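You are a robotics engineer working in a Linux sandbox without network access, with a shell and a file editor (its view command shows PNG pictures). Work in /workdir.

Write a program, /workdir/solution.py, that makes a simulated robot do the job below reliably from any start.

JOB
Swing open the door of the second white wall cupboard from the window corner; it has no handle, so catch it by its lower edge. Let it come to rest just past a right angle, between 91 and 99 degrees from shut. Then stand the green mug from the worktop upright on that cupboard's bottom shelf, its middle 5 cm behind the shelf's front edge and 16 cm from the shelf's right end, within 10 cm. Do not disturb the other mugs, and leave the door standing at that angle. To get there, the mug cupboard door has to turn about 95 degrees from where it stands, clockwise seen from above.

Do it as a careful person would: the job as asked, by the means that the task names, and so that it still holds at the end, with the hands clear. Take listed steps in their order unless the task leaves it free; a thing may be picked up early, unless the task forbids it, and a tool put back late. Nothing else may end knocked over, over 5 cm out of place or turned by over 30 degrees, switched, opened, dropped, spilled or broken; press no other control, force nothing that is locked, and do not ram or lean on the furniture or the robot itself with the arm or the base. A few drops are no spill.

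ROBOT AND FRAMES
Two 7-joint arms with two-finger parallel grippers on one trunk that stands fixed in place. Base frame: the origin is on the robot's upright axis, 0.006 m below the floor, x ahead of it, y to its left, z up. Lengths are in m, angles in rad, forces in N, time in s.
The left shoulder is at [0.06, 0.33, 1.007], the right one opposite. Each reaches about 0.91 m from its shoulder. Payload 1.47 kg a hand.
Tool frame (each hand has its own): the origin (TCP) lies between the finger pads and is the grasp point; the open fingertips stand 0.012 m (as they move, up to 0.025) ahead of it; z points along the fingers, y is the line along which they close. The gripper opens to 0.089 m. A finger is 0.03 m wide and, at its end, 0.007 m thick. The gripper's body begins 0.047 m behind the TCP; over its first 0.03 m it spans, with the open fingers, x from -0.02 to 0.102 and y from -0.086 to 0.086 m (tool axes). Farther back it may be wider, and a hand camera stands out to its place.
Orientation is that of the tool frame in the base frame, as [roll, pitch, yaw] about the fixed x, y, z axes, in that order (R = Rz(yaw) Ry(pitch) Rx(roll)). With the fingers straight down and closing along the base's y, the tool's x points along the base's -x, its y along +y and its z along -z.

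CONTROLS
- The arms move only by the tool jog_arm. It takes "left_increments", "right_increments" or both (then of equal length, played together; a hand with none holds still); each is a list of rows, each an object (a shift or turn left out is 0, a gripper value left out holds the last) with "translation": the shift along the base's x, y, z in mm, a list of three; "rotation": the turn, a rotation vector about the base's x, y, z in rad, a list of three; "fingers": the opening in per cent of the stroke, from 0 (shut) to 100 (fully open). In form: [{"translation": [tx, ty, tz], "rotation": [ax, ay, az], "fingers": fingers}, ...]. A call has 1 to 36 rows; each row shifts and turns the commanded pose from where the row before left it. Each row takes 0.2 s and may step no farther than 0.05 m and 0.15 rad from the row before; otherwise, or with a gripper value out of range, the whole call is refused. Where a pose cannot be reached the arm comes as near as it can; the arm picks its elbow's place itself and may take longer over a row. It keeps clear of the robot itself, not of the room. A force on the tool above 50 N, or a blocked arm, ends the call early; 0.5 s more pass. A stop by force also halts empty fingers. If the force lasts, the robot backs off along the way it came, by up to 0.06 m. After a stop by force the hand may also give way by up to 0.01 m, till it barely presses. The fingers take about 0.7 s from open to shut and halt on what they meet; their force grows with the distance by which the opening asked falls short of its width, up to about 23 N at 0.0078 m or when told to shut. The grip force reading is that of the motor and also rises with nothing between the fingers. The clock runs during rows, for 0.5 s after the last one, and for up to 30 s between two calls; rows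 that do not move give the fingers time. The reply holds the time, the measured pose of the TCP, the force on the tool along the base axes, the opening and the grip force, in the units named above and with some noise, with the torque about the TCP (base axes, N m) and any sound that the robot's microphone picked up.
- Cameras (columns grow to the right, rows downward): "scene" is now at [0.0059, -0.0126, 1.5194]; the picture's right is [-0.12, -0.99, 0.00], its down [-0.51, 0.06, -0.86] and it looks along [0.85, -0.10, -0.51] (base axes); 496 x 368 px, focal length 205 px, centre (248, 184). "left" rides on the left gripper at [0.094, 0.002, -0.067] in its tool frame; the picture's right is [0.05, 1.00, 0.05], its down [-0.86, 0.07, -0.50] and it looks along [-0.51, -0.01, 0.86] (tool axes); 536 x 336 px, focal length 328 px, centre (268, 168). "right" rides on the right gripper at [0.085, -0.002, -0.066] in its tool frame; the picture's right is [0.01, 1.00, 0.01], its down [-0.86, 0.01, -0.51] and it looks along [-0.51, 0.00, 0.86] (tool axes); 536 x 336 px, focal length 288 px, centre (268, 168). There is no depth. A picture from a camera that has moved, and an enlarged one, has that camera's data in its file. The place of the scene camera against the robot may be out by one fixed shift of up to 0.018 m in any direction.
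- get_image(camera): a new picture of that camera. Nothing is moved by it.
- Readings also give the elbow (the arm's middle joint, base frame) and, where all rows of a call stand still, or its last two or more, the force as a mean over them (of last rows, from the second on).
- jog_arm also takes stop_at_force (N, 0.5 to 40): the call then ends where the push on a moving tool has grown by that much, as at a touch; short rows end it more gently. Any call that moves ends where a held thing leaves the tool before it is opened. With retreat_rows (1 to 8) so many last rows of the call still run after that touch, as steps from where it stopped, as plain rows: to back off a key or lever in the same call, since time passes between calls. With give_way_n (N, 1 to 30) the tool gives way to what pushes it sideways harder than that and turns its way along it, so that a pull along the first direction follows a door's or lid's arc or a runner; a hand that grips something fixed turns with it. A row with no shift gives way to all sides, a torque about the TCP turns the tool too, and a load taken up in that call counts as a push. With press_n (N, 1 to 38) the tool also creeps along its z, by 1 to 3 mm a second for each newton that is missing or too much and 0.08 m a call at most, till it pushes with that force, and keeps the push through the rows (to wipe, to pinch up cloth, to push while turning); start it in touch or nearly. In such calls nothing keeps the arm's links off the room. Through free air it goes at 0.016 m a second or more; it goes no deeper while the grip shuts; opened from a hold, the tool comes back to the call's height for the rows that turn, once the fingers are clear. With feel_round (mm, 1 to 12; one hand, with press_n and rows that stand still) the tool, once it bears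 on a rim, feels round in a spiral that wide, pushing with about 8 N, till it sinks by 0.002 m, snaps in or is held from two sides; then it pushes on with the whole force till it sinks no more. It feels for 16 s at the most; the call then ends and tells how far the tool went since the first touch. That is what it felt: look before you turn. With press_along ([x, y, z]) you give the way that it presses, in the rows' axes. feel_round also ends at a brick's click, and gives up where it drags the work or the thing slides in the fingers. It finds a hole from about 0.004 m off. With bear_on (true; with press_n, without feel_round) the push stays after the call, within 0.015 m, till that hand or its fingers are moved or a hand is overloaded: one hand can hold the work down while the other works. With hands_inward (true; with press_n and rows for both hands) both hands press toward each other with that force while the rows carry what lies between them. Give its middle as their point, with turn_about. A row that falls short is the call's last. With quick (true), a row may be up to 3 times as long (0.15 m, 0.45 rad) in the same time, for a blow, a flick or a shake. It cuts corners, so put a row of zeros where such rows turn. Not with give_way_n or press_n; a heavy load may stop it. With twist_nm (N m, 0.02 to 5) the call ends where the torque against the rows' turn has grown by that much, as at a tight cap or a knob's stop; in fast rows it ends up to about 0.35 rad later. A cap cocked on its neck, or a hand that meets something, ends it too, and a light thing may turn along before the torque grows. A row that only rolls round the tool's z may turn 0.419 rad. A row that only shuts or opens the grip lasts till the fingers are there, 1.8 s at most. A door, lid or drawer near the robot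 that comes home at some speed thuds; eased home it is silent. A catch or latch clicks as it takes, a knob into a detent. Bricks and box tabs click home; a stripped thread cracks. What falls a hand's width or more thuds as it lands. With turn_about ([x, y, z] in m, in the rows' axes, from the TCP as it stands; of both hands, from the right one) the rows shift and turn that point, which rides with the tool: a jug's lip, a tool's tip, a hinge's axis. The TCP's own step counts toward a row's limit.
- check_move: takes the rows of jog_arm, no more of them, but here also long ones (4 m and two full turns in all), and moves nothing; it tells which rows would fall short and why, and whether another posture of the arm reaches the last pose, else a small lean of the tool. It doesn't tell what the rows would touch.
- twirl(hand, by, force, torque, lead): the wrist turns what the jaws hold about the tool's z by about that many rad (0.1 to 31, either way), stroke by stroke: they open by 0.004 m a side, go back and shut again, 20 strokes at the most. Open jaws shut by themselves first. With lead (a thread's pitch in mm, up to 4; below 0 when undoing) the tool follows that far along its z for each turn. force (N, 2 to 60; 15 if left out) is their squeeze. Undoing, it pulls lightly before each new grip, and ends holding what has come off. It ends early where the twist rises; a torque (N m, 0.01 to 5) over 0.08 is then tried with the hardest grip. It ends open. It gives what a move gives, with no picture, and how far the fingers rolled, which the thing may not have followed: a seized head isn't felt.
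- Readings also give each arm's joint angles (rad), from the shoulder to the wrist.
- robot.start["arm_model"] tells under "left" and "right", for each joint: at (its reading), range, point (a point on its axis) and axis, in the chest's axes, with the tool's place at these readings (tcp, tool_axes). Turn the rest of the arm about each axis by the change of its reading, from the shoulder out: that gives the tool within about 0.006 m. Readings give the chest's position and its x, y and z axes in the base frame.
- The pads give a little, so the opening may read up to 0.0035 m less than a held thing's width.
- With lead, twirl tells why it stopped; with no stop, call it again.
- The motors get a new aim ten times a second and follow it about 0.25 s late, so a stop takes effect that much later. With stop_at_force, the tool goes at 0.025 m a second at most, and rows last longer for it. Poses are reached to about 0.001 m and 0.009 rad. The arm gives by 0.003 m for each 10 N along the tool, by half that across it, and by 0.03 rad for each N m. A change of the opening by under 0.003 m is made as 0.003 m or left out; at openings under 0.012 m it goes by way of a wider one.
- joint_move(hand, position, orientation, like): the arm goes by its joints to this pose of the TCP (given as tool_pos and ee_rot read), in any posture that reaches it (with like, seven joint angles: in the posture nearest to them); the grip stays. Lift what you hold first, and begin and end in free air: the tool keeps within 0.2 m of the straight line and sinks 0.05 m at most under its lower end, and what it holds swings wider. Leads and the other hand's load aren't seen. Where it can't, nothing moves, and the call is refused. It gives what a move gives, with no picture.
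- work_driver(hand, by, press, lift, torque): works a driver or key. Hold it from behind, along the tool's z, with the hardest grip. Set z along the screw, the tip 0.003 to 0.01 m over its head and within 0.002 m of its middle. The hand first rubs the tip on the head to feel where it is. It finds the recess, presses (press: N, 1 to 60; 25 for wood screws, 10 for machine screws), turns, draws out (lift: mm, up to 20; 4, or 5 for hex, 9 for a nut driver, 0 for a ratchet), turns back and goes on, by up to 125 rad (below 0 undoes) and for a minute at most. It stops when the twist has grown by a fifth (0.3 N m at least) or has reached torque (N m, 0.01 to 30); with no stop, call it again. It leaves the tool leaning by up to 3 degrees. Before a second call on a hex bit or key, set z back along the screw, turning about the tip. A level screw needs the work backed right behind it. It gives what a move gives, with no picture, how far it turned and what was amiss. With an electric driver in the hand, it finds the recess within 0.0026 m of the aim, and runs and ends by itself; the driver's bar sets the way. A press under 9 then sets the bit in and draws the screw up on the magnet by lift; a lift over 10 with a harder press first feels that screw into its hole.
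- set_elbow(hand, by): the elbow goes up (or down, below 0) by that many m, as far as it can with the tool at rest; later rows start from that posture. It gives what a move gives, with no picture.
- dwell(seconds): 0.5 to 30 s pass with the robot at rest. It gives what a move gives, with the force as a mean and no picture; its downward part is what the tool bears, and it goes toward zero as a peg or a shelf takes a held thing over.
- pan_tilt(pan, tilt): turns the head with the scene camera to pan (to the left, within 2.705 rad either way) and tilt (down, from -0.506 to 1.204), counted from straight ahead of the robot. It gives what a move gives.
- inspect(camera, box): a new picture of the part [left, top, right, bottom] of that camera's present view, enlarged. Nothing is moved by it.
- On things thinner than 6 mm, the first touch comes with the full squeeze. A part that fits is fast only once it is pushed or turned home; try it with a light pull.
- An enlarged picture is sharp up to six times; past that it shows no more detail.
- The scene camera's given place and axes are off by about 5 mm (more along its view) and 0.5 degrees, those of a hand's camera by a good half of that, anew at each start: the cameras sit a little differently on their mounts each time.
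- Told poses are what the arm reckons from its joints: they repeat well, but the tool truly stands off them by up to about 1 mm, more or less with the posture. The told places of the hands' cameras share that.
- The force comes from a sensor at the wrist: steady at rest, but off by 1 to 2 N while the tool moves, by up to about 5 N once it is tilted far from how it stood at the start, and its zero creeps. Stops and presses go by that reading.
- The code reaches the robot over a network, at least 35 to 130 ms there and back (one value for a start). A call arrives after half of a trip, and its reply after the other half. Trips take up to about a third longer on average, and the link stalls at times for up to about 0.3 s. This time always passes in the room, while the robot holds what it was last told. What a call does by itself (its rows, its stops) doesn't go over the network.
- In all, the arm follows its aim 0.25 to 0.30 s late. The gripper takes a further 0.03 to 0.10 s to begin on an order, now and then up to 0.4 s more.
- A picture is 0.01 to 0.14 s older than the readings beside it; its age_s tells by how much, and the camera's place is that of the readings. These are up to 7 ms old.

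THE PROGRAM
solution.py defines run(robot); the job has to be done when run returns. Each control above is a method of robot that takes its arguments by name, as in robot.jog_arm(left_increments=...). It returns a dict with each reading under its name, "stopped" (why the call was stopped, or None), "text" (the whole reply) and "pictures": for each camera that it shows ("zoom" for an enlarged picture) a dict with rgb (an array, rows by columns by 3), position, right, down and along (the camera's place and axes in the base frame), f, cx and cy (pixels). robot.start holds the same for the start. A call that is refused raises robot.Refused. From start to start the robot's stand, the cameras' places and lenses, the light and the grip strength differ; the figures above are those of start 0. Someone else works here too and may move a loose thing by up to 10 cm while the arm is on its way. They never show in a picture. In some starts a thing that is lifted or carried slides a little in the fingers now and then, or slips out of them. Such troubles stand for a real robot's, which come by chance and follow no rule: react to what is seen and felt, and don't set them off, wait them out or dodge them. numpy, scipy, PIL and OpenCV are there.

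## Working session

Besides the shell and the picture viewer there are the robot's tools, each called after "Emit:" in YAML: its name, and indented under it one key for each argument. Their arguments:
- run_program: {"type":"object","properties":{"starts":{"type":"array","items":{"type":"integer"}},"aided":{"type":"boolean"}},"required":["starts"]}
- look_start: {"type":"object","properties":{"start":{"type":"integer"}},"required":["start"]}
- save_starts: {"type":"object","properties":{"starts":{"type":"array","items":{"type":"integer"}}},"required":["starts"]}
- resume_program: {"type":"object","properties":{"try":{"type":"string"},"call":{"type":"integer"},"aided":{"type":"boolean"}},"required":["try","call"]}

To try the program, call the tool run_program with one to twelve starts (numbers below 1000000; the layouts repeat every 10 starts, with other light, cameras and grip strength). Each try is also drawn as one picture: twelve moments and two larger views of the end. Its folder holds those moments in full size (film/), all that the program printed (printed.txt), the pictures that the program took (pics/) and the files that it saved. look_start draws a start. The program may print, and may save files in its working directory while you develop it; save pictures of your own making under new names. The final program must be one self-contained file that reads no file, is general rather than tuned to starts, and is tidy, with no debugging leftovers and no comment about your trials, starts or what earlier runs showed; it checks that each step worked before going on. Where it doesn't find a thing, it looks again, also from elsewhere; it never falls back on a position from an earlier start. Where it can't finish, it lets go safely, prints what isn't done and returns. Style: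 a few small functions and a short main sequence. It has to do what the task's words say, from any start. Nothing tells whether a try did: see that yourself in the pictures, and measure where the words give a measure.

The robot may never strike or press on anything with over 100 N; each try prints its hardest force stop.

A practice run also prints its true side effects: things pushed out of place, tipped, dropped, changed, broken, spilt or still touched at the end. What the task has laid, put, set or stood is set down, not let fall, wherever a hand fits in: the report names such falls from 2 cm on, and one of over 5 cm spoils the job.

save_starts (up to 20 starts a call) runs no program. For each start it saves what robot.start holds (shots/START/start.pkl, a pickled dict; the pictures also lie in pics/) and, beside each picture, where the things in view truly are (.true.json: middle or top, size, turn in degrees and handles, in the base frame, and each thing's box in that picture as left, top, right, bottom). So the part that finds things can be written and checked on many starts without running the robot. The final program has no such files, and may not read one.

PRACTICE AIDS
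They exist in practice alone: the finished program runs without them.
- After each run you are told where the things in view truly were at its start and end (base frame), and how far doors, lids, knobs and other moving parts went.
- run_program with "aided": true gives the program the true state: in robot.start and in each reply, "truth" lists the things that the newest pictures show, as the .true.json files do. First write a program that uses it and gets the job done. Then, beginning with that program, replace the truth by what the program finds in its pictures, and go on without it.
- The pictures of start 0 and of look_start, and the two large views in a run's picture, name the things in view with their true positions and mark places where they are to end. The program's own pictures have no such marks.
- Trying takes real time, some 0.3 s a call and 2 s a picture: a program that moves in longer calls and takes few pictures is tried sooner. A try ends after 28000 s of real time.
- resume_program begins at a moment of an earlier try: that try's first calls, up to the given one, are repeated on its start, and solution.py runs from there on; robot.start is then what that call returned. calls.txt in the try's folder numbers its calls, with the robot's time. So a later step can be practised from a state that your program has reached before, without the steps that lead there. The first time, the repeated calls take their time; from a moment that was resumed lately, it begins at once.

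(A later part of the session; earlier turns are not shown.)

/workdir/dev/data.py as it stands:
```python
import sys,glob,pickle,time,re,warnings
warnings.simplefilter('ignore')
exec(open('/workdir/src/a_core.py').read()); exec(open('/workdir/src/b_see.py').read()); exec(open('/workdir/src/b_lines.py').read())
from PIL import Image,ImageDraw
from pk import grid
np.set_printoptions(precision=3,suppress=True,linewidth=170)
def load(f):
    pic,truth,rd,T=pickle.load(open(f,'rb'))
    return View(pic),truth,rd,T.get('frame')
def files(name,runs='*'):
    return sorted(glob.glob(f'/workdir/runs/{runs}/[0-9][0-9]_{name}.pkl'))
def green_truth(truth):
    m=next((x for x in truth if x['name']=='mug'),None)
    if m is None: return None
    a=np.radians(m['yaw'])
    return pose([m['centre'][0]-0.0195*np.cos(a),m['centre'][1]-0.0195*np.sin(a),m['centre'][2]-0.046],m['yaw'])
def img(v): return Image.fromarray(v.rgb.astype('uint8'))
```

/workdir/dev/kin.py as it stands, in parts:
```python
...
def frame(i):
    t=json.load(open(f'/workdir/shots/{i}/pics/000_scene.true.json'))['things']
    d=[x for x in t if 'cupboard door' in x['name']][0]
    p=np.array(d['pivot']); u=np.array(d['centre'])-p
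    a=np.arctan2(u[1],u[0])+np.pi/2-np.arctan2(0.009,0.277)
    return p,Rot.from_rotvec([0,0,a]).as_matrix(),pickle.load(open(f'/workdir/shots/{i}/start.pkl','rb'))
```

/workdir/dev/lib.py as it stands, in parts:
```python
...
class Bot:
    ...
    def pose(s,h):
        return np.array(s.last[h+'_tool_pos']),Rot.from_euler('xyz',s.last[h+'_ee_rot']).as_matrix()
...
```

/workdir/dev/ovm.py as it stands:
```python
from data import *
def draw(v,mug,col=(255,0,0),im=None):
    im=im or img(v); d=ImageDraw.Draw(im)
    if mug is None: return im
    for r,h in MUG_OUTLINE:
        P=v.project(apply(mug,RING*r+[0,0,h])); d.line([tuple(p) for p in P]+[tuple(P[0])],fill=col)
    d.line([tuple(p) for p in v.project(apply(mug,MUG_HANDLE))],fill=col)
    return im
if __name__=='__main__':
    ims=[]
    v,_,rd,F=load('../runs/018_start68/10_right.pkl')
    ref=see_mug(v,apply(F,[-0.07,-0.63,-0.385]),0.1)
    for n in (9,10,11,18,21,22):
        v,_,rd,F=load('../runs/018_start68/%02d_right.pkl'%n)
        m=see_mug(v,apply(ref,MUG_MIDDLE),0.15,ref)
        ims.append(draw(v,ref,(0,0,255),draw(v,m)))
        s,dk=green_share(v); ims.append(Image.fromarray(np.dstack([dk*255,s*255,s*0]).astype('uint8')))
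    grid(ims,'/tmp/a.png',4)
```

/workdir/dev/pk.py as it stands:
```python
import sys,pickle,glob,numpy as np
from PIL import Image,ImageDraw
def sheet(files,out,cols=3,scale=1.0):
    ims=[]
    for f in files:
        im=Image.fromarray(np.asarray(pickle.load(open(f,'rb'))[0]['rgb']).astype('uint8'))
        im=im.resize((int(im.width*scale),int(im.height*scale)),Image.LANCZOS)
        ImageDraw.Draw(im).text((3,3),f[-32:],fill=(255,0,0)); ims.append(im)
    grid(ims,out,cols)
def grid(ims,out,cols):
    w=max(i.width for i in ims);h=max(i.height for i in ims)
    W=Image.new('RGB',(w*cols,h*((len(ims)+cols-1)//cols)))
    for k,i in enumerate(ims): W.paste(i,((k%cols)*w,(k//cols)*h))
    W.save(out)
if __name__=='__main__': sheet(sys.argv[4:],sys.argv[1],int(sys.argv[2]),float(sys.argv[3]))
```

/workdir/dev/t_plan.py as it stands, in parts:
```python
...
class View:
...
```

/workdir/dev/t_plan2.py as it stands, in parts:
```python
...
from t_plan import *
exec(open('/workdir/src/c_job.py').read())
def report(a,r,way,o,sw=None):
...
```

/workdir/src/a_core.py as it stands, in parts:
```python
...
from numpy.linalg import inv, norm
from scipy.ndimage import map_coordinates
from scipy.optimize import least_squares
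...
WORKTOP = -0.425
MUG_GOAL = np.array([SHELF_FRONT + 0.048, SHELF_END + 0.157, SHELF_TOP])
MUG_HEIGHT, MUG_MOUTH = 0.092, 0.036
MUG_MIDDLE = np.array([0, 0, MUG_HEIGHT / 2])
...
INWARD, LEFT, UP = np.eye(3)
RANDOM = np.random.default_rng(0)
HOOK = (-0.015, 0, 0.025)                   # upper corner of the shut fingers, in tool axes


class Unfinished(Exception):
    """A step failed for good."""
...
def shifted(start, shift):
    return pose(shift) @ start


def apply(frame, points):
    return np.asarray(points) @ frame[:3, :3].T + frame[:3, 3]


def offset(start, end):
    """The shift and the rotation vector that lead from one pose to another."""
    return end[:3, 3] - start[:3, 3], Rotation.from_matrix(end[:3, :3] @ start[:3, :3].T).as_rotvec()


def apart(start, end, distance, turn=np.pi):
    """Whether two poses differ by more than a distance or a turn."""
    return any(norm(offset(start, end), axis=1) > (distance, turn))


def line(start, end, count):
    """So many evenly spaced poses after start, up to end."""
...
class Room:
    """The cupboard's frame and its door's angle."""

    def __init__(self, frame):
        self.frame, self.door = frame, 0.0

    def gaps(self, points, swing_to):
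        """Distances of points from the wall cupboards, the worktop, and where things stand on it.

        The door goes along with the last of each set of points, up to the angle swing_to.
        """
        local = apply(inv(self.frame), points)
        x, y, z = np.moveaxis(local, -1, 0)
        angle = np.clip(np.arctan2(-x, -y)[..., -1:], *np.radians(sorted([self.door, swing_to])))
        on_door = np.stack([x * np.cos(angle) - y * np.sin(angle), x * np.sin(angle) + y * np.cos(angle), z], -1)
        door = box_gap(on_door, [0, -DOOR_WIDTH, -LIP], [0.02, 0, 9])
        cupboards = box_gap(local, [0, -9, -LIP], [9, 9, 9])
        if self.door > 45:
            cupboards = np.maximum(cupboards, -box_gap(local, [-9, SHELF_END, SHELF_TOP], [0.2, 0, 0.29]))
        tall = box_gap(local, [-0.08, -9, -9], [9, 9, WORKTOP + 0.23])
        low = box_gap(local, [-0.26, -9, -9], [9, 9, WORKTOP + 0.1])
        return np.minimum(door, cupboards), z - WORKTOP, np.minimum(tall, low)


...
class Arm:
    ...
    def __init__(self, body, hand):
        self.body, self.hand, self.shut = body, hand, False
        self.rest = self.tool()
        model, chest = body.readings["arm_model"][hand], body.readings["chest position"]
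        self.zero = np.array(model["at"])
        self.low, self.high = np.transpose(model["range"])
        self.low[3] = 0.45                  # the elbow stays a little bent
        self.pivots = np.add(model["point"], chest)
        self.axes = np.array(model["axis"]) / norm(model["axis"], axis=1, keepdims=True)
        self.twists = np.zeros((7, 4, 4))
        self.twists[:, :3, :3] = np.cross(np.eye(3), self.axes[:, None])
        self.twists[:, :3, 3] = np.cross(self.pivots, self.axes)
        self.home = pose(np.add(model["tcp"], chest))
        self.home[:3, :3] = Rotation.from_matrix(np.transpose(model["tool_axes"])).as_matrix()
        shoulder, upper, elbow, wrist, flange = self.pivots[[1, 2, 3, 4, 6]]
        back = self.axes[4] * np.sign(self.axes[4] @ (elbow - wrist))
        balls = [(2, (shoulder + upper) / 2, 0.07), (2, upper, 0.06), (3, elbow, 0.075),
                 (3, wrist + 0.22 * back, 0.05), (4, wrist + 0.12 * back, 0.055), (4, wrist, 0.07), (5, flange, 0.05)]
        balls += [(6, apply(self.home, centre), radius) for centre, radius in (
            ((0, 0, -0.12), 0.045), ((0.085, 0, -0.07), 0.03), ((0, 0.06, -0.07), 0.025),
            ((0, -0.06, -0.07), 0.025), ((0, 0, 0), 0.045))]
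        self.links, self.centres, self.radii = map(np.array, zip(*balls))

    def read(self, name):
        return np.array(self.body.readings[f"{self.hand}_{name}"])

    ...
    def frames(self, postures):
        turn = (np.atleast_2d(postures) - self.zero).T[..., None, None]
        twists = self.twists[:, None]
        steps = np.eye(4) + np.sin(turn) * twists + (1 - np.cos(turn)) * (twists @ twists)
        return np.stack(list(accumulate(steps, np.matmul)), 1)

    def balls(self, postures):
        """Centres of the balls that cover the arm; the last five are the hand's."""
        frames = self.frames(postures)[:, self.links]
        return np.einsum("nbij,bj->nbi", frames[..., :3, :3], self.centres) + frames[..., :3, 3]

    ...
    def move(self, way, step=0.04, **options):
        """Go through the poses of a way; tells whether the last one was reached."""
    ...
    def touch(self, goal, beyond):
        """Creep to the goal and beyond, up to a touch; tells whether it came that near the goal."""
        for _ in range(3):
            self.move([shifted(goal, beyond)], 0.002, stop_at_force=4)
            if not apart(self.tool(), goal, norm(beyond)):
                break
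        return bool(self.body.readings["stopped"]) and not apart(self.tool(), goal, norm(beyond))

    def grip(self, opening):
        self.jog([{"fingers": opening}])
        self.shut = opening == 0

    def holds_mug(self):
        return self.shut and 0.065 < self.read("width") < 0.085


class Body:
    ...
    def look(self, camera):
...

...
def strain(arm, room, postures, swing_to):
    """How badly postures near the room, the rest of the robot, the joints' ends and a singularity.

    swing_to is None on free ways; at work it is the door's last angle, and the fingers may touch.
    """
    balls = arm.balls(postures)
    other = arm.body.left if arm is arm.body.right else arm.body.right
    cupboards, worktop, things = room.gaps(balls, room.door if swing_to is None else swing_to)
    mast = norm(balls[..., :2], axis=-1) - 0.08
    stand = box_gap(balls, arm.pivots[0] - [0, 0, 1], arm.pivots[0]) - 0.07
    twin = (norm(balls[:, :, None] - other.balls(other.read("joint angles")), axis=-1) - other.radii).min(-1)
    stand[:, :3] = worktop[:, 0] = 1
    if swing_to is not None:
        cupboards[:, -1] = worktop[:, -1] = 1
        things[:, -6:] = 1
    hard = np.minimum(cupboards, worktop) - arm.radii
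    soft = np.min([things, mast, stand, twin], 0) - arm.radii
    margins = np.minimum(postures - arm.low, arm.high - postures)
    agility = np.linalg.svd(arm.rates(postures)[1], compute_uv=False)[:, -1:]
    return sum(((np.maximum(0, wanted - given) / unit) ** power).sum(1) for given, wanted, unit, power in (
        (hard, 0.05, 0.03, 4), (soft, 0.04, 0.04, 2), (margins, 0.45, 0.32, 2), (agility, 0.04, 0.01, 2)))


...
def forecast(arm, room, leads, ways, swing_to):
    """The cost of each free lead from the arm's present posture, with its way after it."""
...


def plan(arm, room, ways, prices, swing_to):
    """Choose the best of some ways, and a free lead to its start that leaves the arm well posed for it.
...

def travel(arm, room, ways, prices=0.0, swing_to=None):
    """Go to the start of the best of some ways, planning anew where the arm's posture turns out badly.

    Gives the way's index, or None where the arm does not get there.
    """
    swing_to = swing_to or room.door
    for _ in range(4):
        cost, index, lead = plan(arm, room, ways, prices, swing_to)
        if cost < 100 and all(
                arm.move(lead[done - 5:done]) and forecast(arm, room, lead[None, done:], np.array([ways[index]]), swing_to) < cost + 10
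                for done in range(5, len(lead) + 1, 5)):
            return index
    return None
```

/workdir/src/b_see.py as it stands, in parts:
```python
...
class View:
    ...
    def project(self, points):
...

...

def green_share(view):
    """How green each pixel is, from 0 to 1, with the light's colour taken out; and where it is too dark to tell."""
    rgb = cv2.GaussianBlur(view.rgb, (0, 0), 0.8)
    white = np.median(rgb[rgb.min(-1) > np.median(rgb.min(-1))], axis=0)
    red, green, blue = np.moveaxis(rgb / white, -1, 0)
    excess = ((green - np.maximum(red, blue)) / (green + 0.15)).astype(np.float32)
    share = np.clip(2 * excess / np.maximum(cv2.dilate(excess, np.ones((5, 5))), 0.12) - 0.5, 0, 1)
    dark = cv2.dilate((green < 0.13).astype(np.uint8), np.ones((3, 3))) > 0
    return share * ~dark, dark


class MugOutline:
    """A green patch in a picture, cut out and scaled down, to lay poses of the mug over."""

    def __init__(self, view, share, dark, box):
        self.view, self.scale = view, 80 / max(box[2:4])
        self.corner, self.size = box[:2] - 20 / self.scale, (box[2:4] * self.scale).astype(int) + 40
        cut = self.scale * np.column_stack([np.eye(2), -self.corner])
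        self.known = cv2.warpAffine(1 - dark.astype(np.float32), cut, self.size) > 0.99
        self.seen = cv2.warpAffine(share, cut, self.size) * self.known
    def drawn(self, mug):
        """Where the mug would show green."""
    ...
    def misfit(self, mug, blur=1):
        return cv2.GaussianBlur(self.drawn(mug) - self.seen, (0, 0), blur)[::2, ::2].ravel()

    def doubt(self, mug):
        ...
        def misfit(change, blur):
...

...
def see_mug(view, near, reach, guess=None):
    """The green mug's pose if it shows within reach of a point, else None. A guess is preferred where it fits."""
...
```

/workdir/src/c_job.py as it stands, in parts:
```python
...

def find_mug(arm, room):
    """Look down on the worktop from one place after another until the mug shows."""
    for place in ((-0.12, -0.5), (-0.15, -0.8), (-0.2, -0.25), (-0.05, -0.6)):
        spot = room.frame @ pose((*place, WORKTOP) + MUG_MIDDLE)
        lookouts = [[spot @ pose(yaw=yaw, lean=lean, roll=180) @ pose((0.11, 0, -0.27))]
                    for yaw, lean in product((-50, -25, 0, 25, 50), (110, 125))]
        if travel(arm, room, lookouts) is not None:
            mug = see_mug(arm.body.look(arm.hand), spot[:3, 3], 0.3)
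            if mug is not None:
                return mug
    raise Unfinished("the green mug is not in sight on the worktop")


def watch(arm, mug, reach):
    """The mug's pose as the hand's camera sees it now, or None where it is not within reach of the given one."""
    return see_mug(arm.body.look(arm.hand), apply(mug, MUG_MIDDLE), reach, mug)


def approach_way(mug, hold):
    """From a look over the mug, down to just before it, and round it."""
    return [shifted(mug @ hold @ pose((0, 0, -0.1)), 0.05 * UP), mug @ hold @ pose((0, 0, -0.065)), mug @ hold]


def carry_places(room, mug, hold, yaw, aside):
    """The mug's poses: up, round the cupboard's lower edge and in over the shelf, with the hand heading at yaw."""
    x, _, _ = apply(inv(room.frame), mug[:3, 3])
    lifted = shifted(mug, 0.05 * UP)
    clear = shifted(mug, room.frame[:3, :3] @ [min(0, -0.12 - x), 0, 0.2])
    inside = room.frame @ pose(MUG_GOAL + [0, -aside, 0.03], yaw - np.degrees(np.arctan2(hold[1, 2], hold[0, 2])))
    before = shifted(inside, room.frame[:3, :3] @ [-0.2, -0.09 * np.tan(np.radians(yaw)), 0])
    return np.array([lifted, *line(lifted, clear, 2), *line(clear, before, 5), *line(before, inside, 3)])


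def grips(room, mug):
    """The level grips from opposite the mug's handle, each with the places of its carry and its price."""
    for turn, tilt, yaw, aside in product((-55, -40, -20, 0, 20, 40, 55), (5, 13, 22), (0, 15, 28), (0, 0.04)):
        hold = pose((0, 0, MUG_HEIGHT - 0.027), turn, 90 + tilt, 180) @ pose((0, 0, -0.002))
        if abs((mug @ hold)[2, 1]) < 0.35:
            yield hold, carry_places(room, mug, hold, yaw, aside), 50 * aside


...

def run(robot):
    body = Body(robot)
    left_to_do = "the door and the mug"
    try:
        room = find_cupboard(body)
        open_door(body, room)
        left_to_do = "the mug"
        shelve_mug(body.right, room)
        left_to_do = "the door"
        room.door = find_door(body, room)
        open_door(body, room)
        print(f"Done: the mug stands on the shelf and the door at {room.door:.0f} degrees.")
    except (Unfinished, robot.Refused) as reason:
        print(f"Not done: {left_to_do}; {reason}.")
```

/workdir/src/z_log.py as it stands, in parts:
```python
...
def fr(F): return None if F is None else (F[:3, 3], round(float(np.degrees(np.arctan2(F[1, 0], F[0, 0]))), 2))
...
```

```bash
cd /workdir/dev; cat > t_mug2.py <<'E'
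import sys,os
os.environ['OMP_NUM_THREADS']='1';os.environ['OPENBLAS_NUM_THREADS']='1'
exec(open('data.py').read()); cv2.setNumThreads(1)
for f in sys.argv[1:]: exec(open(f).read())
rng=np.random.default_rng(1)
def glare(pic,M):
    v=View(pic); rgb=v.rgb.copy(); e=apply(inv(M),v.eye); a=np.arctan2(e[1],e[0])+rng.uniform(-0.9,0.9); w=rng.uniform(0.2,0.55); h=rng.uniform(0.05,0.09)
    P=[(0.0355*np.cos(a+s*w),0.0355*np.sin(a+s*w),0) for s in (-1,-.5,0,.5,1)]+[(0.038*np.cos(a+s*w/3),0.038*np.sin(a+s*w/3),h) for s in (1,-1)]
    m=np.zeros(rgb.shape[:2],np.float32); cv2.fillPoly(m,[np.clip(v.project(apply(M,np.array(P))),-3000,3000).astype(np.int32)],1)
    m=cv2.GaussianBlur(m,(0,0),0.0015*v.focal/norm(e))[...,None]
    p=dict(pic); p['rgb']=rgb*(1-m)+m*np.median(rgb[rgb.min(-1)>np.median(rgb.min(-1))],axis=0)*rng.uniform(0.9,1.3); return View(p)
cases={}
for name in ('hover','near','round','carry2','after'):
    for f in files(name,'014*')+files(name,'013*'):
        pic,t,rd,T=pickle.load(open(f,'rb')); ms=[x for x in t if x['name']=='mug']
        tool=np.array(rd['right_tool_pos']); ms=[x for x in ms if norm(x['centre']-tool)<0.25 and x['tilt']<3]
        if not ms or rd['right_width']<0.05: continue
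        M=green_truth([min(ms,key=lambda x:norm(x['centre']-tool))])
        cases.setdefault(name,[]).append((View(pic),M))
        if name in('hover','near'): cases.setdefault(name+'+glare',[]).append((glare(pic,M),M))
v,_,rd,F=load('../runs/018_start68/10_right.pkl')
L=np.eye(4); L[:3,3]=[-0.102,-0.598,-0.385]; x=np.array([0.67,0.55,-0.5]); z=np.array([0.64,-0.77,0.03]); L[:3,:3]=Rotation.from_matrix(np.c_[x,np.cross(z,x),z]).as_matrix()
cases['68']=[(load('../runs/018_start68/%02d_right.pkl'%n)[0],F@L) for n in (11,13,16,18,21)]
for name,cs in cases.items():
    E=[];miss=0;t0=time.time()
    for v,M in cs:
        m=see_mug(v,apply(M,MUG_MIDDLE)+[0.02,0.02,0],0.15,M@pose(rng.normal(size=3)*0.003,rng.normal()*5))
        if m is None: miss+=1; continue
        g=[0,0,0.065]; d=apply(m,g)-apply(M,g); fw=apply(M,g)-v.eye; fw-=M[:3,2]*(fw@M[:3,2]); fw/=norm(fw); sd=np.cross(M[:3,2],fw); rel=inv(M)@m
        E.append([1000*d@fw,1000*d@sd,1000*d@M[:3,2],*np.degrees([m[:3,2]@fw,m[:3,2]@sd,np.arctan2(rel[1,0],rel[0,0])])])
    E=np.array(E); print('%-12s n%2d miss%d'%(name,len(cs),miss),'med',np.median(E,0).round(1),'sd',E.std(0).round(1),'max',abs(E).max(0).round(0),'%.1fs'%((time.time()-t0)/len(cs)))
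E
cat > v_band.py <<'E'
def _mis(self,mug,blur=1):
    d=self.drawn(mug)-self.seen
    return (cv2.GaussianBlur(d,(0,0),blur)-cv2.GaussianBlur(d,(0,0),3*blur))[::2,::2].ravel() if blur==1 else cv2.GaussianBlur(d,(0,0),blur)[::2,::2].ravel()
def _doubt(self,mug):
    s=self.seen
    return (self.misfit(mug)**2).sum()/((cv2.GaussianBlur(s,(0,0),1)-cv2.GaussianBlur(s,(0,0),3))[::2,::2]**2).sum()/3
MugOutline.misfit=_mis; MugOutline.doubt=_doubt
E
cat > v_asym.py <<'E'
def _mis(self,mug,blur=1):
    d=self.drawn(mug)-self.seen
    d=d-0.8*np.maximum(0,cv2.morphologyEx(d,cv2.MORPH_OPEN,np.ones((5,5))))
    return cv2.GaussianBlur(d,(0,0),blur)[::2,::2].ravel()
MugOutline.misfit=_mis
E
(python3 t_mug2.py > /tmp/o0; python3 t_mug2.py v_asym.py >/tmp/o2) & python3 t_mug2.py v_band.py > /tmp/o1; wait; tail -n 20 /tmp/o0 /tmp/o1 /tmp/o2
```

```text
==> /tmp/o0 <==
hover        n23 miss0 med [-1.3 -0.6 -1.6  0.7  0.2 -1.1] sd [4.1 4.6 2.9 0.2 0.4 0.5] max [12. 19.  7.  1.  1.  2.] 0.4s
hover+glare  n23 miss3 med [ 2.3 -0.2 -3.7 -0.2 -0.1 -0.6] sd [4.7 4.8 3.4 1.1 1.7 6.8] max [ 9. 19.  8.  3.  3. 31.] 0.5s
near         n20 miss0 med [-0.2 -0.2 -1.7  0.2  0.2 -0.9] sd [3.4 1.9 3.1 0.5 0.5 3.3] max [ 6.  4.  7.  1.  1. 14.] 0.4s
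near+glare   n20 miss5 med [ 2.4 -0.  -3.  -1.1  0.3 -0. ] sd [4.6 1.9 2.6 1.2 1.6 3.9] max [11.  4.  8.  3.  4. 14.] 0.5s
round        n17 miss0 med [-0.1  0.1 -0.5  0.9 -0.1 -0.6] sd [3.  1.9 2.8 0.6 0.7 0.5] max [6. 4. 6. 2. 2. 2.] 0.5s
carry2       n14 miss0 med [ 0.3 -0.4 -1.6  1.2 -0.2 -1.3] sd [2.5 1.8 2.8 0.6 0.5 0.5] max [5. 4. 6. 2. 1. 2.] 0.5s
after        n16 miss2 med [ 0.6 -0.3 -1.2  0.1  0.1 -1.5] sd [2.7 2.3 2.8 0.3 0.4 4.1] max [5. 4. 6. 1. 1. 9.] 0.3s
68           n 5 miss1 med [ 5.4 -3.  -2.7 -4.3  6.4 -0.6] sd [ 8.7  2.9  9.   2.9  2.6 12.8] max [23.  8. 23.  7.  7. 26.] 0.4s

==> /tmp/o1 <==
hover        n23 miss0 med [-1.3 -0.6 -1.2  0.8  0.1 -0.9] sd [4.1 4.6 2.9 0.2 0.4 0.5] max [12. 19.  7.  1.  1.  2.] 0.5s
hover+glare  n23 miss0 med [-0.2 -0.7 -1.6  0.9 -0.  -0.7] sd [ 4.2  4.6  3.1  0.8  0.6 14.6] max [13. 19.  7.  3.  1. 72.] 0.6s
near         n20 miss0 med [-0.3 -0.1 -1.4  0.3  0.2 -0.7] sd [3.3 1.9 3.  0.4 0.4 3.5] max [ 6.  4.  7.  1.  1. 13.] 0.5s
near+glare   n20 miss3 med [-0.3  0.1 -1.3  0.5  0.1 -0.4] sd [3.4 1.9 2.8 0.6 0.5 1.9] max [6. 4. 7. 1. 1. 6.] 0.6s
round        n17 miss0 med [-0.2  0.1 -0.5  0.8  0.  -0.5] sd [3.  1.9 2.8 0.5 0.6 0.5] max [6. 4. 6. 2. 1. 2.] 0.5s
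carry2       n14 miss0 med [ 0.4 -0.4 -1.7  1.  -0.3 -1.2] sd [2.5 1.8 2.9 0.6 0.5 0.6] max [5. 4. 6. 2. 1. 2.] 0.5s
after        n16 miss2 med [ 0.6 -0.4 -0.9  0.1  0.1 -1.2] sd [2.7 2.3 2.8 0.2 0.4 4.3] max [ 5.  4.  6.  1.  1. 12.] 0.4s
68           n 5 miss0 med [-2.8 -0.4 -0.3 -0.9 -0.1 -2.2] sd [0.5 0.1 0.3 0.2 0.  2.7] max [3. 1. 1. 1. 0. 6.] 0.7s

==> /tmp/o2 <==
hover        n23 miss0 med [-1.4 -0.6 -1.4  0.7  0.2 -1. ] sd [4.2 4.6 2.9 0.2 0.4 0.6] max [12. 19.  7.  1.  1.  2.] 0.5s
hover+glare  n23 miss0 med [-1.2 -0.6 -1.4  0.8  0.2 -1. ] sd [4.1 4.6 2.9 0.3 0.6 1.2] max [12. 19.  7.  1.  2.  6.] 0.5s
near         n20 miss0 med [-0.3 -0.1 -1.6  0.2  0.2 -0.9] sd [3.4 1.9 3.1 0.5 0.5 3.2] max [ 6.  4.  7.  1.  1. 14.] 0.4s
near+glare   n20 miss0 med [-0.9 -0.1 -1.6  0.3  0.1 -1. ] sd [3.4 1.9 3.  1.  1.2 3.1] max [ 6.  4.  7.  4.  4. 11.] 0.5s
round        n17 miss0 med [-0.2  0.  -0.5  0.9 -0.1 -0.4] sd [3.  1.9 2.8 1.  0.6 2.5] max [6. 4. 7. 3. 2. 8.] 0.4s
carry2       n14 miss0 med [ 0.3 -0.4 -1.7  1.1 -0.2 -1.2] sd [2.5 1.8 2.8 0.6 0.5 0.6] max [5. 4. 6. 2. 1. 2.] 0.4s
after        n16 miss2 med [ 0.6 -0.3 -1.1  0.1  0.1 -1.4] sd [2.7 2.3 2.8 0.2 0.4 4.6] max [ 5.  4.  6.  1.  1. 11.] 0.3s
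68           n 5 miss0 med [-2.6 -0.5 -0.5 -1.   0.2 -3.7] sd [0.2 0.3 0.2 0.2 0.1 4.1] max [ 3.  1.  1.  1.  0. 12.] 0.5s
```

```bash
cd /workdir; mkdir -p old/v18; cp src/*.py old/v18/; python3 - <<'E'
import re
def sub(path, old, new):
    s=open(path).read(); assert s.count(old)==1,(path,old,s.count(old)); open(path,'w').write(s.replace(old,new))
A='src/a_core.py'
sub(A,"from scipy.ndimage import map_coordinates","from scipy.ndimage import binary_opening, distance_transform_edt, map_coordinates")
sub(A,"""HOOK = (-0.015, 0, 0.025)                   # upper corner of the shut fingers, in tool axes
""","""CELL = 0.01
CELLS = np.moveaxis(np.mgrid[-0.5:0.32:CELL, -0.95:0:CELL, WORKTOP:0], 0, -1)[:, :, 0]     # the worktop, up to the wall
HOOK = (-0.015, 0, 0.025)                   # upper corner of the shut fingers, in tool axes
BALLS = np.array([                          # they cover an arm stretched upright: link, mm from the shoulder, radius
    (1, 0, 0, 90, 55), (2, 30, 0, 205, 60), (2, 50, 10, 295, 55), (3, 50, -70, 295, 55), (3, -20, -80, 365, 50),
    (3, -25, 0, 385, 50), (4, -25, 0, 475, 50), (4, -25, -40, 555, 40), (4, -25, -25, 635, 55), (5, -100, 0, 637, 47),
    (5, -100, 0, 700, 42), (6, -100, 0, 765, 45), (6, -185, 0, 812, 30), (6, -100, 60, 815, 27), (6, -100, -60, 815, 27),
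    (6, -100, 0, 882, 45)])
""")
sub(A,'''    """The cupboard's frame and its door's angle."""

    def __init__(self, frame):
        self.frame, self.door = frame, 0.0

    def gaps(self, points, swing_to):
        """Distances of points from the wall cupboards, the worktop, and where things stand on it.
''','''    """The cupboard's frame, its door's angle, and how far each cell of the worktop is from the things on it."""

    def __init__(self, frame):
        self.frame, self.door, self.free = frame, 0.0, np.ones(CELLS.shape[:2])

    def in_front(self, tool):
        """A pose of the hand, drawn straight out from in or under the cupboards."""
        return shifted(tool, min(0, -0.14 - (inv(self.frame) @ tool)[0, 3]) * self.frame[:3, 0])

    def gaps(self, points, swing_to):
        """Distances of points from the wall cupboards, the worktop, the things seen on it, and where others may be.
''')
sub(A,'''        return np.minimum(door, cupboards), z - WORKTOP, np.minimum(tall, low)
''','''        beside = map_coordinates(self.free, (local - CELLS[0, 0]).T[:2] / CELL, order=1, mode="nearest").T
        return np.minimum(door, cupboards), z - WORKTOP, np.maximum(beside, z - WORKTOP - 0.23), np.minimum(tall, low)
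''')
s=open(A).read()
a=s.index("        shoulder, upper, elbow"); b=s.index("    def read(self")
s=s[:a]+'''        self.links, self.radii = BALLS[:, 0], BALLS[:, 4] / 1000
        upright = self.frames(np.zeros(7))[0, self.links]
        self.centres = [apply(inv(frame), self.pivots[1] + ball[1:4] / 1000) for frame, ball in zip(upright, BALLS)]

'''+s[b:]
s=s.replace('''"""Centres of the balls that cover the arm; the last five are the hand's."""''','''"""Centres of the balls that cover the arm; the last one is round the fingers."""''')
open(A,'w').write(s)
sub(A,"    cupboards, worktop, things = room.gaps(","    cupboards, worktop, things, unseen = room.gaps(")
sub(A,'''        things[:, -6:] = 1
    hard = np.minimum(cupboards, worktop) - arm.radii
    soft = np.min([things, mast, stand, twin], 0) - arm.radii
''','''        unseen[:, -7:] = 1
    hard = np.min([cupboards, worktop, things], 0) - arm.radii
    soft = np.min([unseen, mast, stand, twin], 0) - arm.radii
''')
sub(A,'''        (hard, 0.05, 0.03, 4), (soft, 0.04, 0.04, 2), (margins, 0.45, 0.32, 2), (agility, 0.04, 0.01, 2)))''',
'''        (hard, 0.05, 0.03, 4), (hard, 0.01, 0.001, 2), (soft, 0.04, 0.04, 2),
        (margins, 0.45, 0.32, 2), (agility, 0.04, 0.01, 2)))''')
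s=open(A).read()
a=s.index("def travel(")
s=s[:a]+'''def travel(arm, room, ways, prices=0.0, swing_to=None):
    """Go to the start of the best of some ways, planning anew where the arm is held up or its posture turns out badly.

    Gives the way's index, or None where the arm does not get there.
    """
    ways, prices, swing_to = np.array(ways), prices + np.zeros(len(ways)), swing_to or room.door
    for _ in range(4):
        cost, index, lead = plan(arm, room, ways, prices, swing_to)
        for done in range(5, len(lead) + 1, 5) if cost < 100 else ():
            start = arm.tool()
            if not arm.move(lead[done - 5:done]):
                arm.move([start])
                prices[index] += 30
                break
            if forecast(arm, room, lead[None, done:], ways[None, index], swing_to) > cost + 10:
                break
            if done == len(lead):
                return index
    return None
'''
open(A,'w').write(s)

B='src/b_see.py'
sub(B,'''def green_share(view):
    """How green each pixel is, from 0 to 1, with the light's colour taken out; and where it is too dark to tell."""
    rgb = cv2.GaussianBlur(view.rgb, (0, 0), 0.8)
    white = np.median(rgb[rgb.min(-1) > np.median(rgb.min(-1))], axis=0)
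    red, green, blue = np.moveaxis(rgb / white, -1, 0)
''','''def colours(view):
    """Red, green and blue as shares of the picture's white."""
    rgb = cv2.GaussianBlur(view.rgb, (0, 0), 0.8)
    return np.moveaxis(rgb / np.median(rgb[rgb.min(-1) >= np.median(rgb.min(-1))], axis=0), -1, 0)


def green_share(view):
    """How green each pixel is, from 0 to 1, and where it is too dark to tell."""
    red, green, blue = colours(view)
''')
sub(B,'''class MugOutline:''','''def see_free_worktop(view, frame):
    """How far each cell of the worktop is from the wall and from what a hand's camera shows on it, the mug aside."""
    things = (colours(view).min(0) < 0.3) & (cv2.dilate(green_share(view)[0], np.ones((41, 41))) < 1)
    things[int(0.7 * len(things)):] = False     # the hand's own fingers
    taken = binary_opening(map_coordinates(things, view.project(apply(frame, CELLS)).T[::-1], order=0).T, np.ones((2, 2)))
    taken[-1] = True
    return CELL * distance_transform_edt(~taken)


class MugOutline:''')
sub(B,'''        return cv2.GaussianBlur(self.drawn(mug) - self.seen, (0, 0), blur)[::2, ::2].ravel()
''','''        """Drawn less seen green; wide gaps in the green count little, as glare makes them."""
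        lack = self.drawn(mug) - self.seen
        lack -= 0.8 * np.maximum(0, cv2.morphologyEx(lack, cv2.MORPH_OPEN, np.ones((5, 5))))
        return cv2.GaussianBlur(lack, (0, 0), blur)[::2, ::2].ravel()
''')

C='src/c_job.py'
s=open(C).read()
a=s.index("def find_mug("); b=s.index("def run(robot)")
s=s[:a]+'''def find_mug(arm, room):
    """Look down on the worktop from one place after another until the mug shows, and note what stands round it."""
    for place in ((-0.12, -0.5), (-0.15, -0.8), (-0.2, -0.25), (-0.05, -0.6)):
        spot = room.frame @ pose((*place, WORKTOP) + MUG_MIDDLE)
        lookouts = [[spot @ pose(yaw=yaw, lean=lean, roll=180) @ pose((0.11, 0, -0.27))]
                    for yaw, lean in product((-25, 0, 25, 50), (110, 125))]
        if travel(arm, room, lookouts) is not None:
            view = arm.body.look(arm.hand)
            mug = see_mug(view, spot[:3, 3], 0.3)
            if mug is not None:
                room.free = see_free_worktop(view, room.frame)
                return mug
    raise Unfinished("the green mug is not in sight on the worktop")


def watch(arm, mug, reach):
    """The mug's pose as the hand's camera sees it now, or None where it is not within reach of the given one."""
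    return see_mug(arm.body.look(arm.hand), apply(mug, MUG_MIDDLE), reach, mug)


def approach_way(room, mug, hold):
    """From free air to a look at the mug, over it if it stands, then to just before it, and round it."""
    before = mug @ hold @ pose((0, 0, -0.065))
    over = before @ pose(np.multiply((0.05, 0, -0.035), mug[2, 2]))
    return [room.in_front(over), over, before, mug @ hold]


def carry_places(room, mug, hold, yaw, aside):
    """The mug's poses: up, round the cupboard's lower edge, in with the hand heading at yaw, and onto the shelf."""
    lifted = shifted(mug, 0.04 * UP)
    clear = room.in_front(lifted @ hold) @ inv(hold)
    goal = room.frame @ pose(MUG_GOAL - aside * LEFT, yaw - np.degrees(np.arctan2(hold[1, 2], hold[0, 2])))
    inside = shifted(goal, 0.03 * UP)
    before = shifted(inside, room.frame[:3, :3] @ [-0.2, -0.09 * np.tan(np.radians(yaw)), 0])
    return np.array([mug, lifted, *line(lifted, clear, 2), *line(clear, before, 5), *line(before, inside, 2), goal])


def grips(room, mug):
    """The level grips from opposite the mug's handle: their settings, their ways to the shelf and out, and prices."""
    holds = [pose((0, 0, MUG_HEIGHT - 0.027), turn, 90 + tilt, 180) @ pose((0, 0, -0.002))
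             for turn, tilt in product((-55, -40, -20, 0, 20, 40, 55), (-10, 5, 13, 22))]
    settings = list(product([hold for hold in holds if abs((mug @ hold)[2, 1]) < 0.35], (0, 15, 28), (0, 0.04)))
    carries = [(each[0], carry_places(room, mug, *each)) for each in settings]
    ways = [[*approach_way(room, mug, hold), *places[1:-1] @ hold, *approach_way(room, places[-1], hold)[::-1]]
            for hold, places in carries]
    return settings, ways, [50 * aside for _, _, aside in settings]


def close_in(arm, room, mug, hold):
    """Bring the fingers round the mug, looking after each step; gives its last pose and whether they are there."""
    passed = [arm.tool()]
    for step, slack in enumerate((0.025, 0.007, 0.01), 1):
        reached = arm.move([approach_way(room, mug, hold)[step]], 0.01, stop_at_force=5)
        expected, mug = mug, watch(arm, mug, 0.15)
        if not reached or mug is None or apart(mug @ hold, expected @ hold, slack, 0.3):
            arm.move(passed[::-1], 0.02)
            return mug, False
        passed.append(arm.tool())
    return mug, True


def let_go(arm, room, hold):
    arm.grip(100)
    arm.move(approach_way(room, arm.tool() @ inv(hold), hold)[::-1], 0.02)


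def take_mug(arm, room):
    """Grip the mug on the worktop, following it if it is moved; gives the places to carry it through, and the hold."""
    mug = None
    arm.grip(100)
    for _ in range(10):
        mug = find_mug(arm, room) if mug is None else mug
        settings, ways, prices = grips(room, mug)
        index = travel(arm, room, ways, prices) if ways else None
        if index is None:
            raise Unfinished("the green mug is out of reach")
        hold = settings[index][0]
        mug, between_fingers = close_in(arm, room, mug, hold)
        if between_fingers:
            arm.grip(0)
            if arm.holds_mug():
                return carry_places(room, arm.tool() @ inv(hold), *settings[index]), hold
            let_go(arm, room, hold)
            mug = None
    raise Unfinished("the green mug cannot be gripped")


def carry(arm, room, places, first_hold):
    """Carry the mug onto the shelf, watching how it sits in the fingers; put it back if it slides far or is held up."""
    hold = first_hold
    for step in range(1, len(places) - 1):
        guard = {"stop_at_force": 8} if step >= len(places) - 3 else {}
        going = arm.move([places[step] @ hold], 0.02, **guard) and arm.holds_mug()
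        mug = watch(arm, arm.tool() @ inv(hold), 0.08)
        hold = hold if mug is None else inv(mug) @ arm.tool()
        going = going and not apart(hold, first_hold, 0.02, 0.35)
        if not going:
            break
    if not (going and arm.touch(places[-1] @ hold, -0.015 * UP)):
        if arm.holds_mug() and step > 1:
            arm.move(places[step - 1:0:-1] @ hold, 0.02)
        if arm.holds_mug():
            arm.touch(places[0] @ hold, -0.025 * UP)
    if arm.holds_mug():
        let_go(arm, room, hold)
    else:
        arm.move([shifted(room.in_front(arm.tool()), rise * UP) for rise in (0, 0.05)], 0.02)


def shelve_mug(arm, room):
    """Take the mug to the shelf until it is seen to stand there."""
    for _ in range(6):
        places, hold = take_mug(arm, room)
        carry(arm, room, places, hold)
        mug = watch(arm, places[-1], 0.06)
        if mug is not None and mug[2, 2] > 0.98 and abs(mug[2, 3] - places[-1][2, 3]) < 0.02:
            return
    raise Unfinished("the green mug does not stand on the shelf")


'''+s[b:]
open(C,'w').write(s)
E
cd dev; cat > t_free.py <<'E'
from data import *
ims=[]
for f in sorted(glob.glob('../runs/01[78]*/04_right.pkl'))+['../runs/018_start68/09_right.pkl','../runs/018_start80/09_right.pkl']:
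    v,_,rd,F=load(f); fr=see_free_worktop(v,F); im=img(v); d=ImageDraw.Draw(im)
    for p in v.project(apply(F,CELLS[fr==0])): d.ellipse([p[0]-1,p[1]-1,p[0]+1,p[1]+1],fill=(255,0,0))
    m=Image.fromarray((np.clip(fr[::-1,::-1]*5,0,1)**0.5*255).astype('uint8')).resize((190,164)).convert('RGB')
    e=ImageDraw.Draw(m)
    for (x,y),r in (((-0.01,-0.277),0.08),((-0.12,-0.557),0.04)):
        c=(-y*200,(0.32-x)*200); e.ellipse([c[0]-200*r,c[1]-200*r,c[0]+200*r,c[1]+200*r],outline=(0,255,0))
    im.paste(m,(346,172)); ims.append(im.resize((402,252)))
grid(ims,'/tmp/a.png',4)
# the slid mug
v,_,rd,F=load('../runs/019_start69/01_right.pkl')
hold=pose((0,0,0.065),-55,112,180)@pose((0,0,-0.002))
for n in range(1,8):
    v,_,rd,F=load('../runs/019_start69/%02d_right.pkl'%n); T=pose(rd['right_tool_pos']); T[:3,:3]=Rotation.from_euler('xyz',rd['right_ee_rot']).as_matrix()
    g=T@inv(hold); m=see_mug(v,apply(g,MUG_MIDDLE),0.08,g); print(n,None if m is None else offset(hold,inv(m)@T))
E
python3 t_free.py
```

```text
1 (array([ 0.002, -0.002, -0.003]), array([-0.055, -0.021,  0.021]))
2 None
3 (array([0.005, 0.001, 0.039]), array([-0.189,  0.055,  0.211]))
4 None
5 None
6 None
7 None
```

View /tmp/a.png

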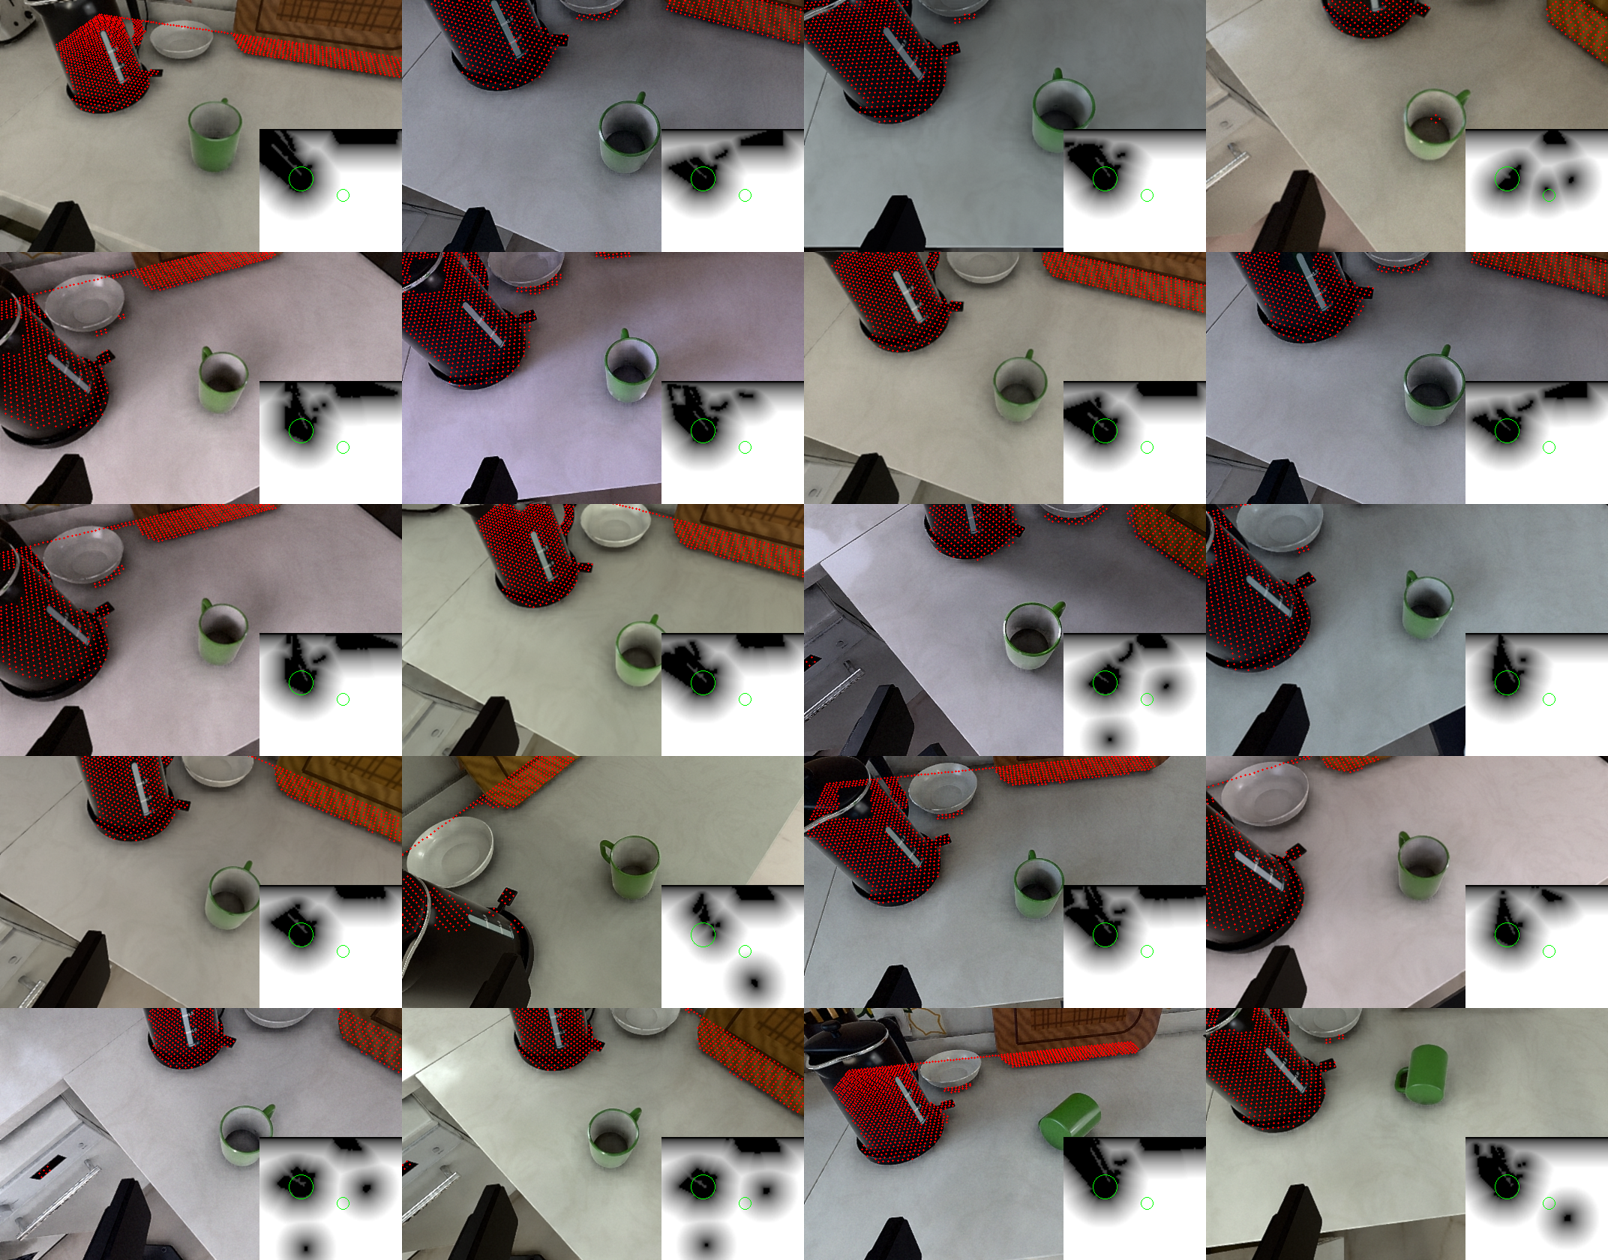

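```bash
cd /workdir/dev; cat > t_slid.py <<'E'
from ovm import *
ims=[]
hold=pose((0,0,0.065),-55,112,180)@pose((0,0,-0.002))
for n in (1,2,3,5):
    v,t,rd,F=load('../runs/019_start69/%02d_right.pkl'%n); T=pose(rd['right_tool_pos']); T[:3,:3]=Rotation.from_euler('xyz',rd['right_ee_rot']).as_matrix()
    g=T@inv(hold); m=see_mug(v,apply(g,MUG_MIDDLE),0.08,g); print(n,None if m is None else offset(hold,inv(m)@T))
    ims.append(draw(v,g,(0,0,255),draw(v,m)))
    s,dk=green_share(v); ims.append(Image.fromarray(np.dstack([dk*255,s*255,s*0]).astype('uint8')))
grid(ims,'/tmp/a.png',4)
E
python3 t_slid.py
```

```text
1 (array([ 0.002, -0.002, -0.003]), array([-0.055, -0.021,  0.021]))
2 None
3 (array([0.005, 0.001, 0.039]), array([-0.189,  0.055,  0.211]))
5 None
```

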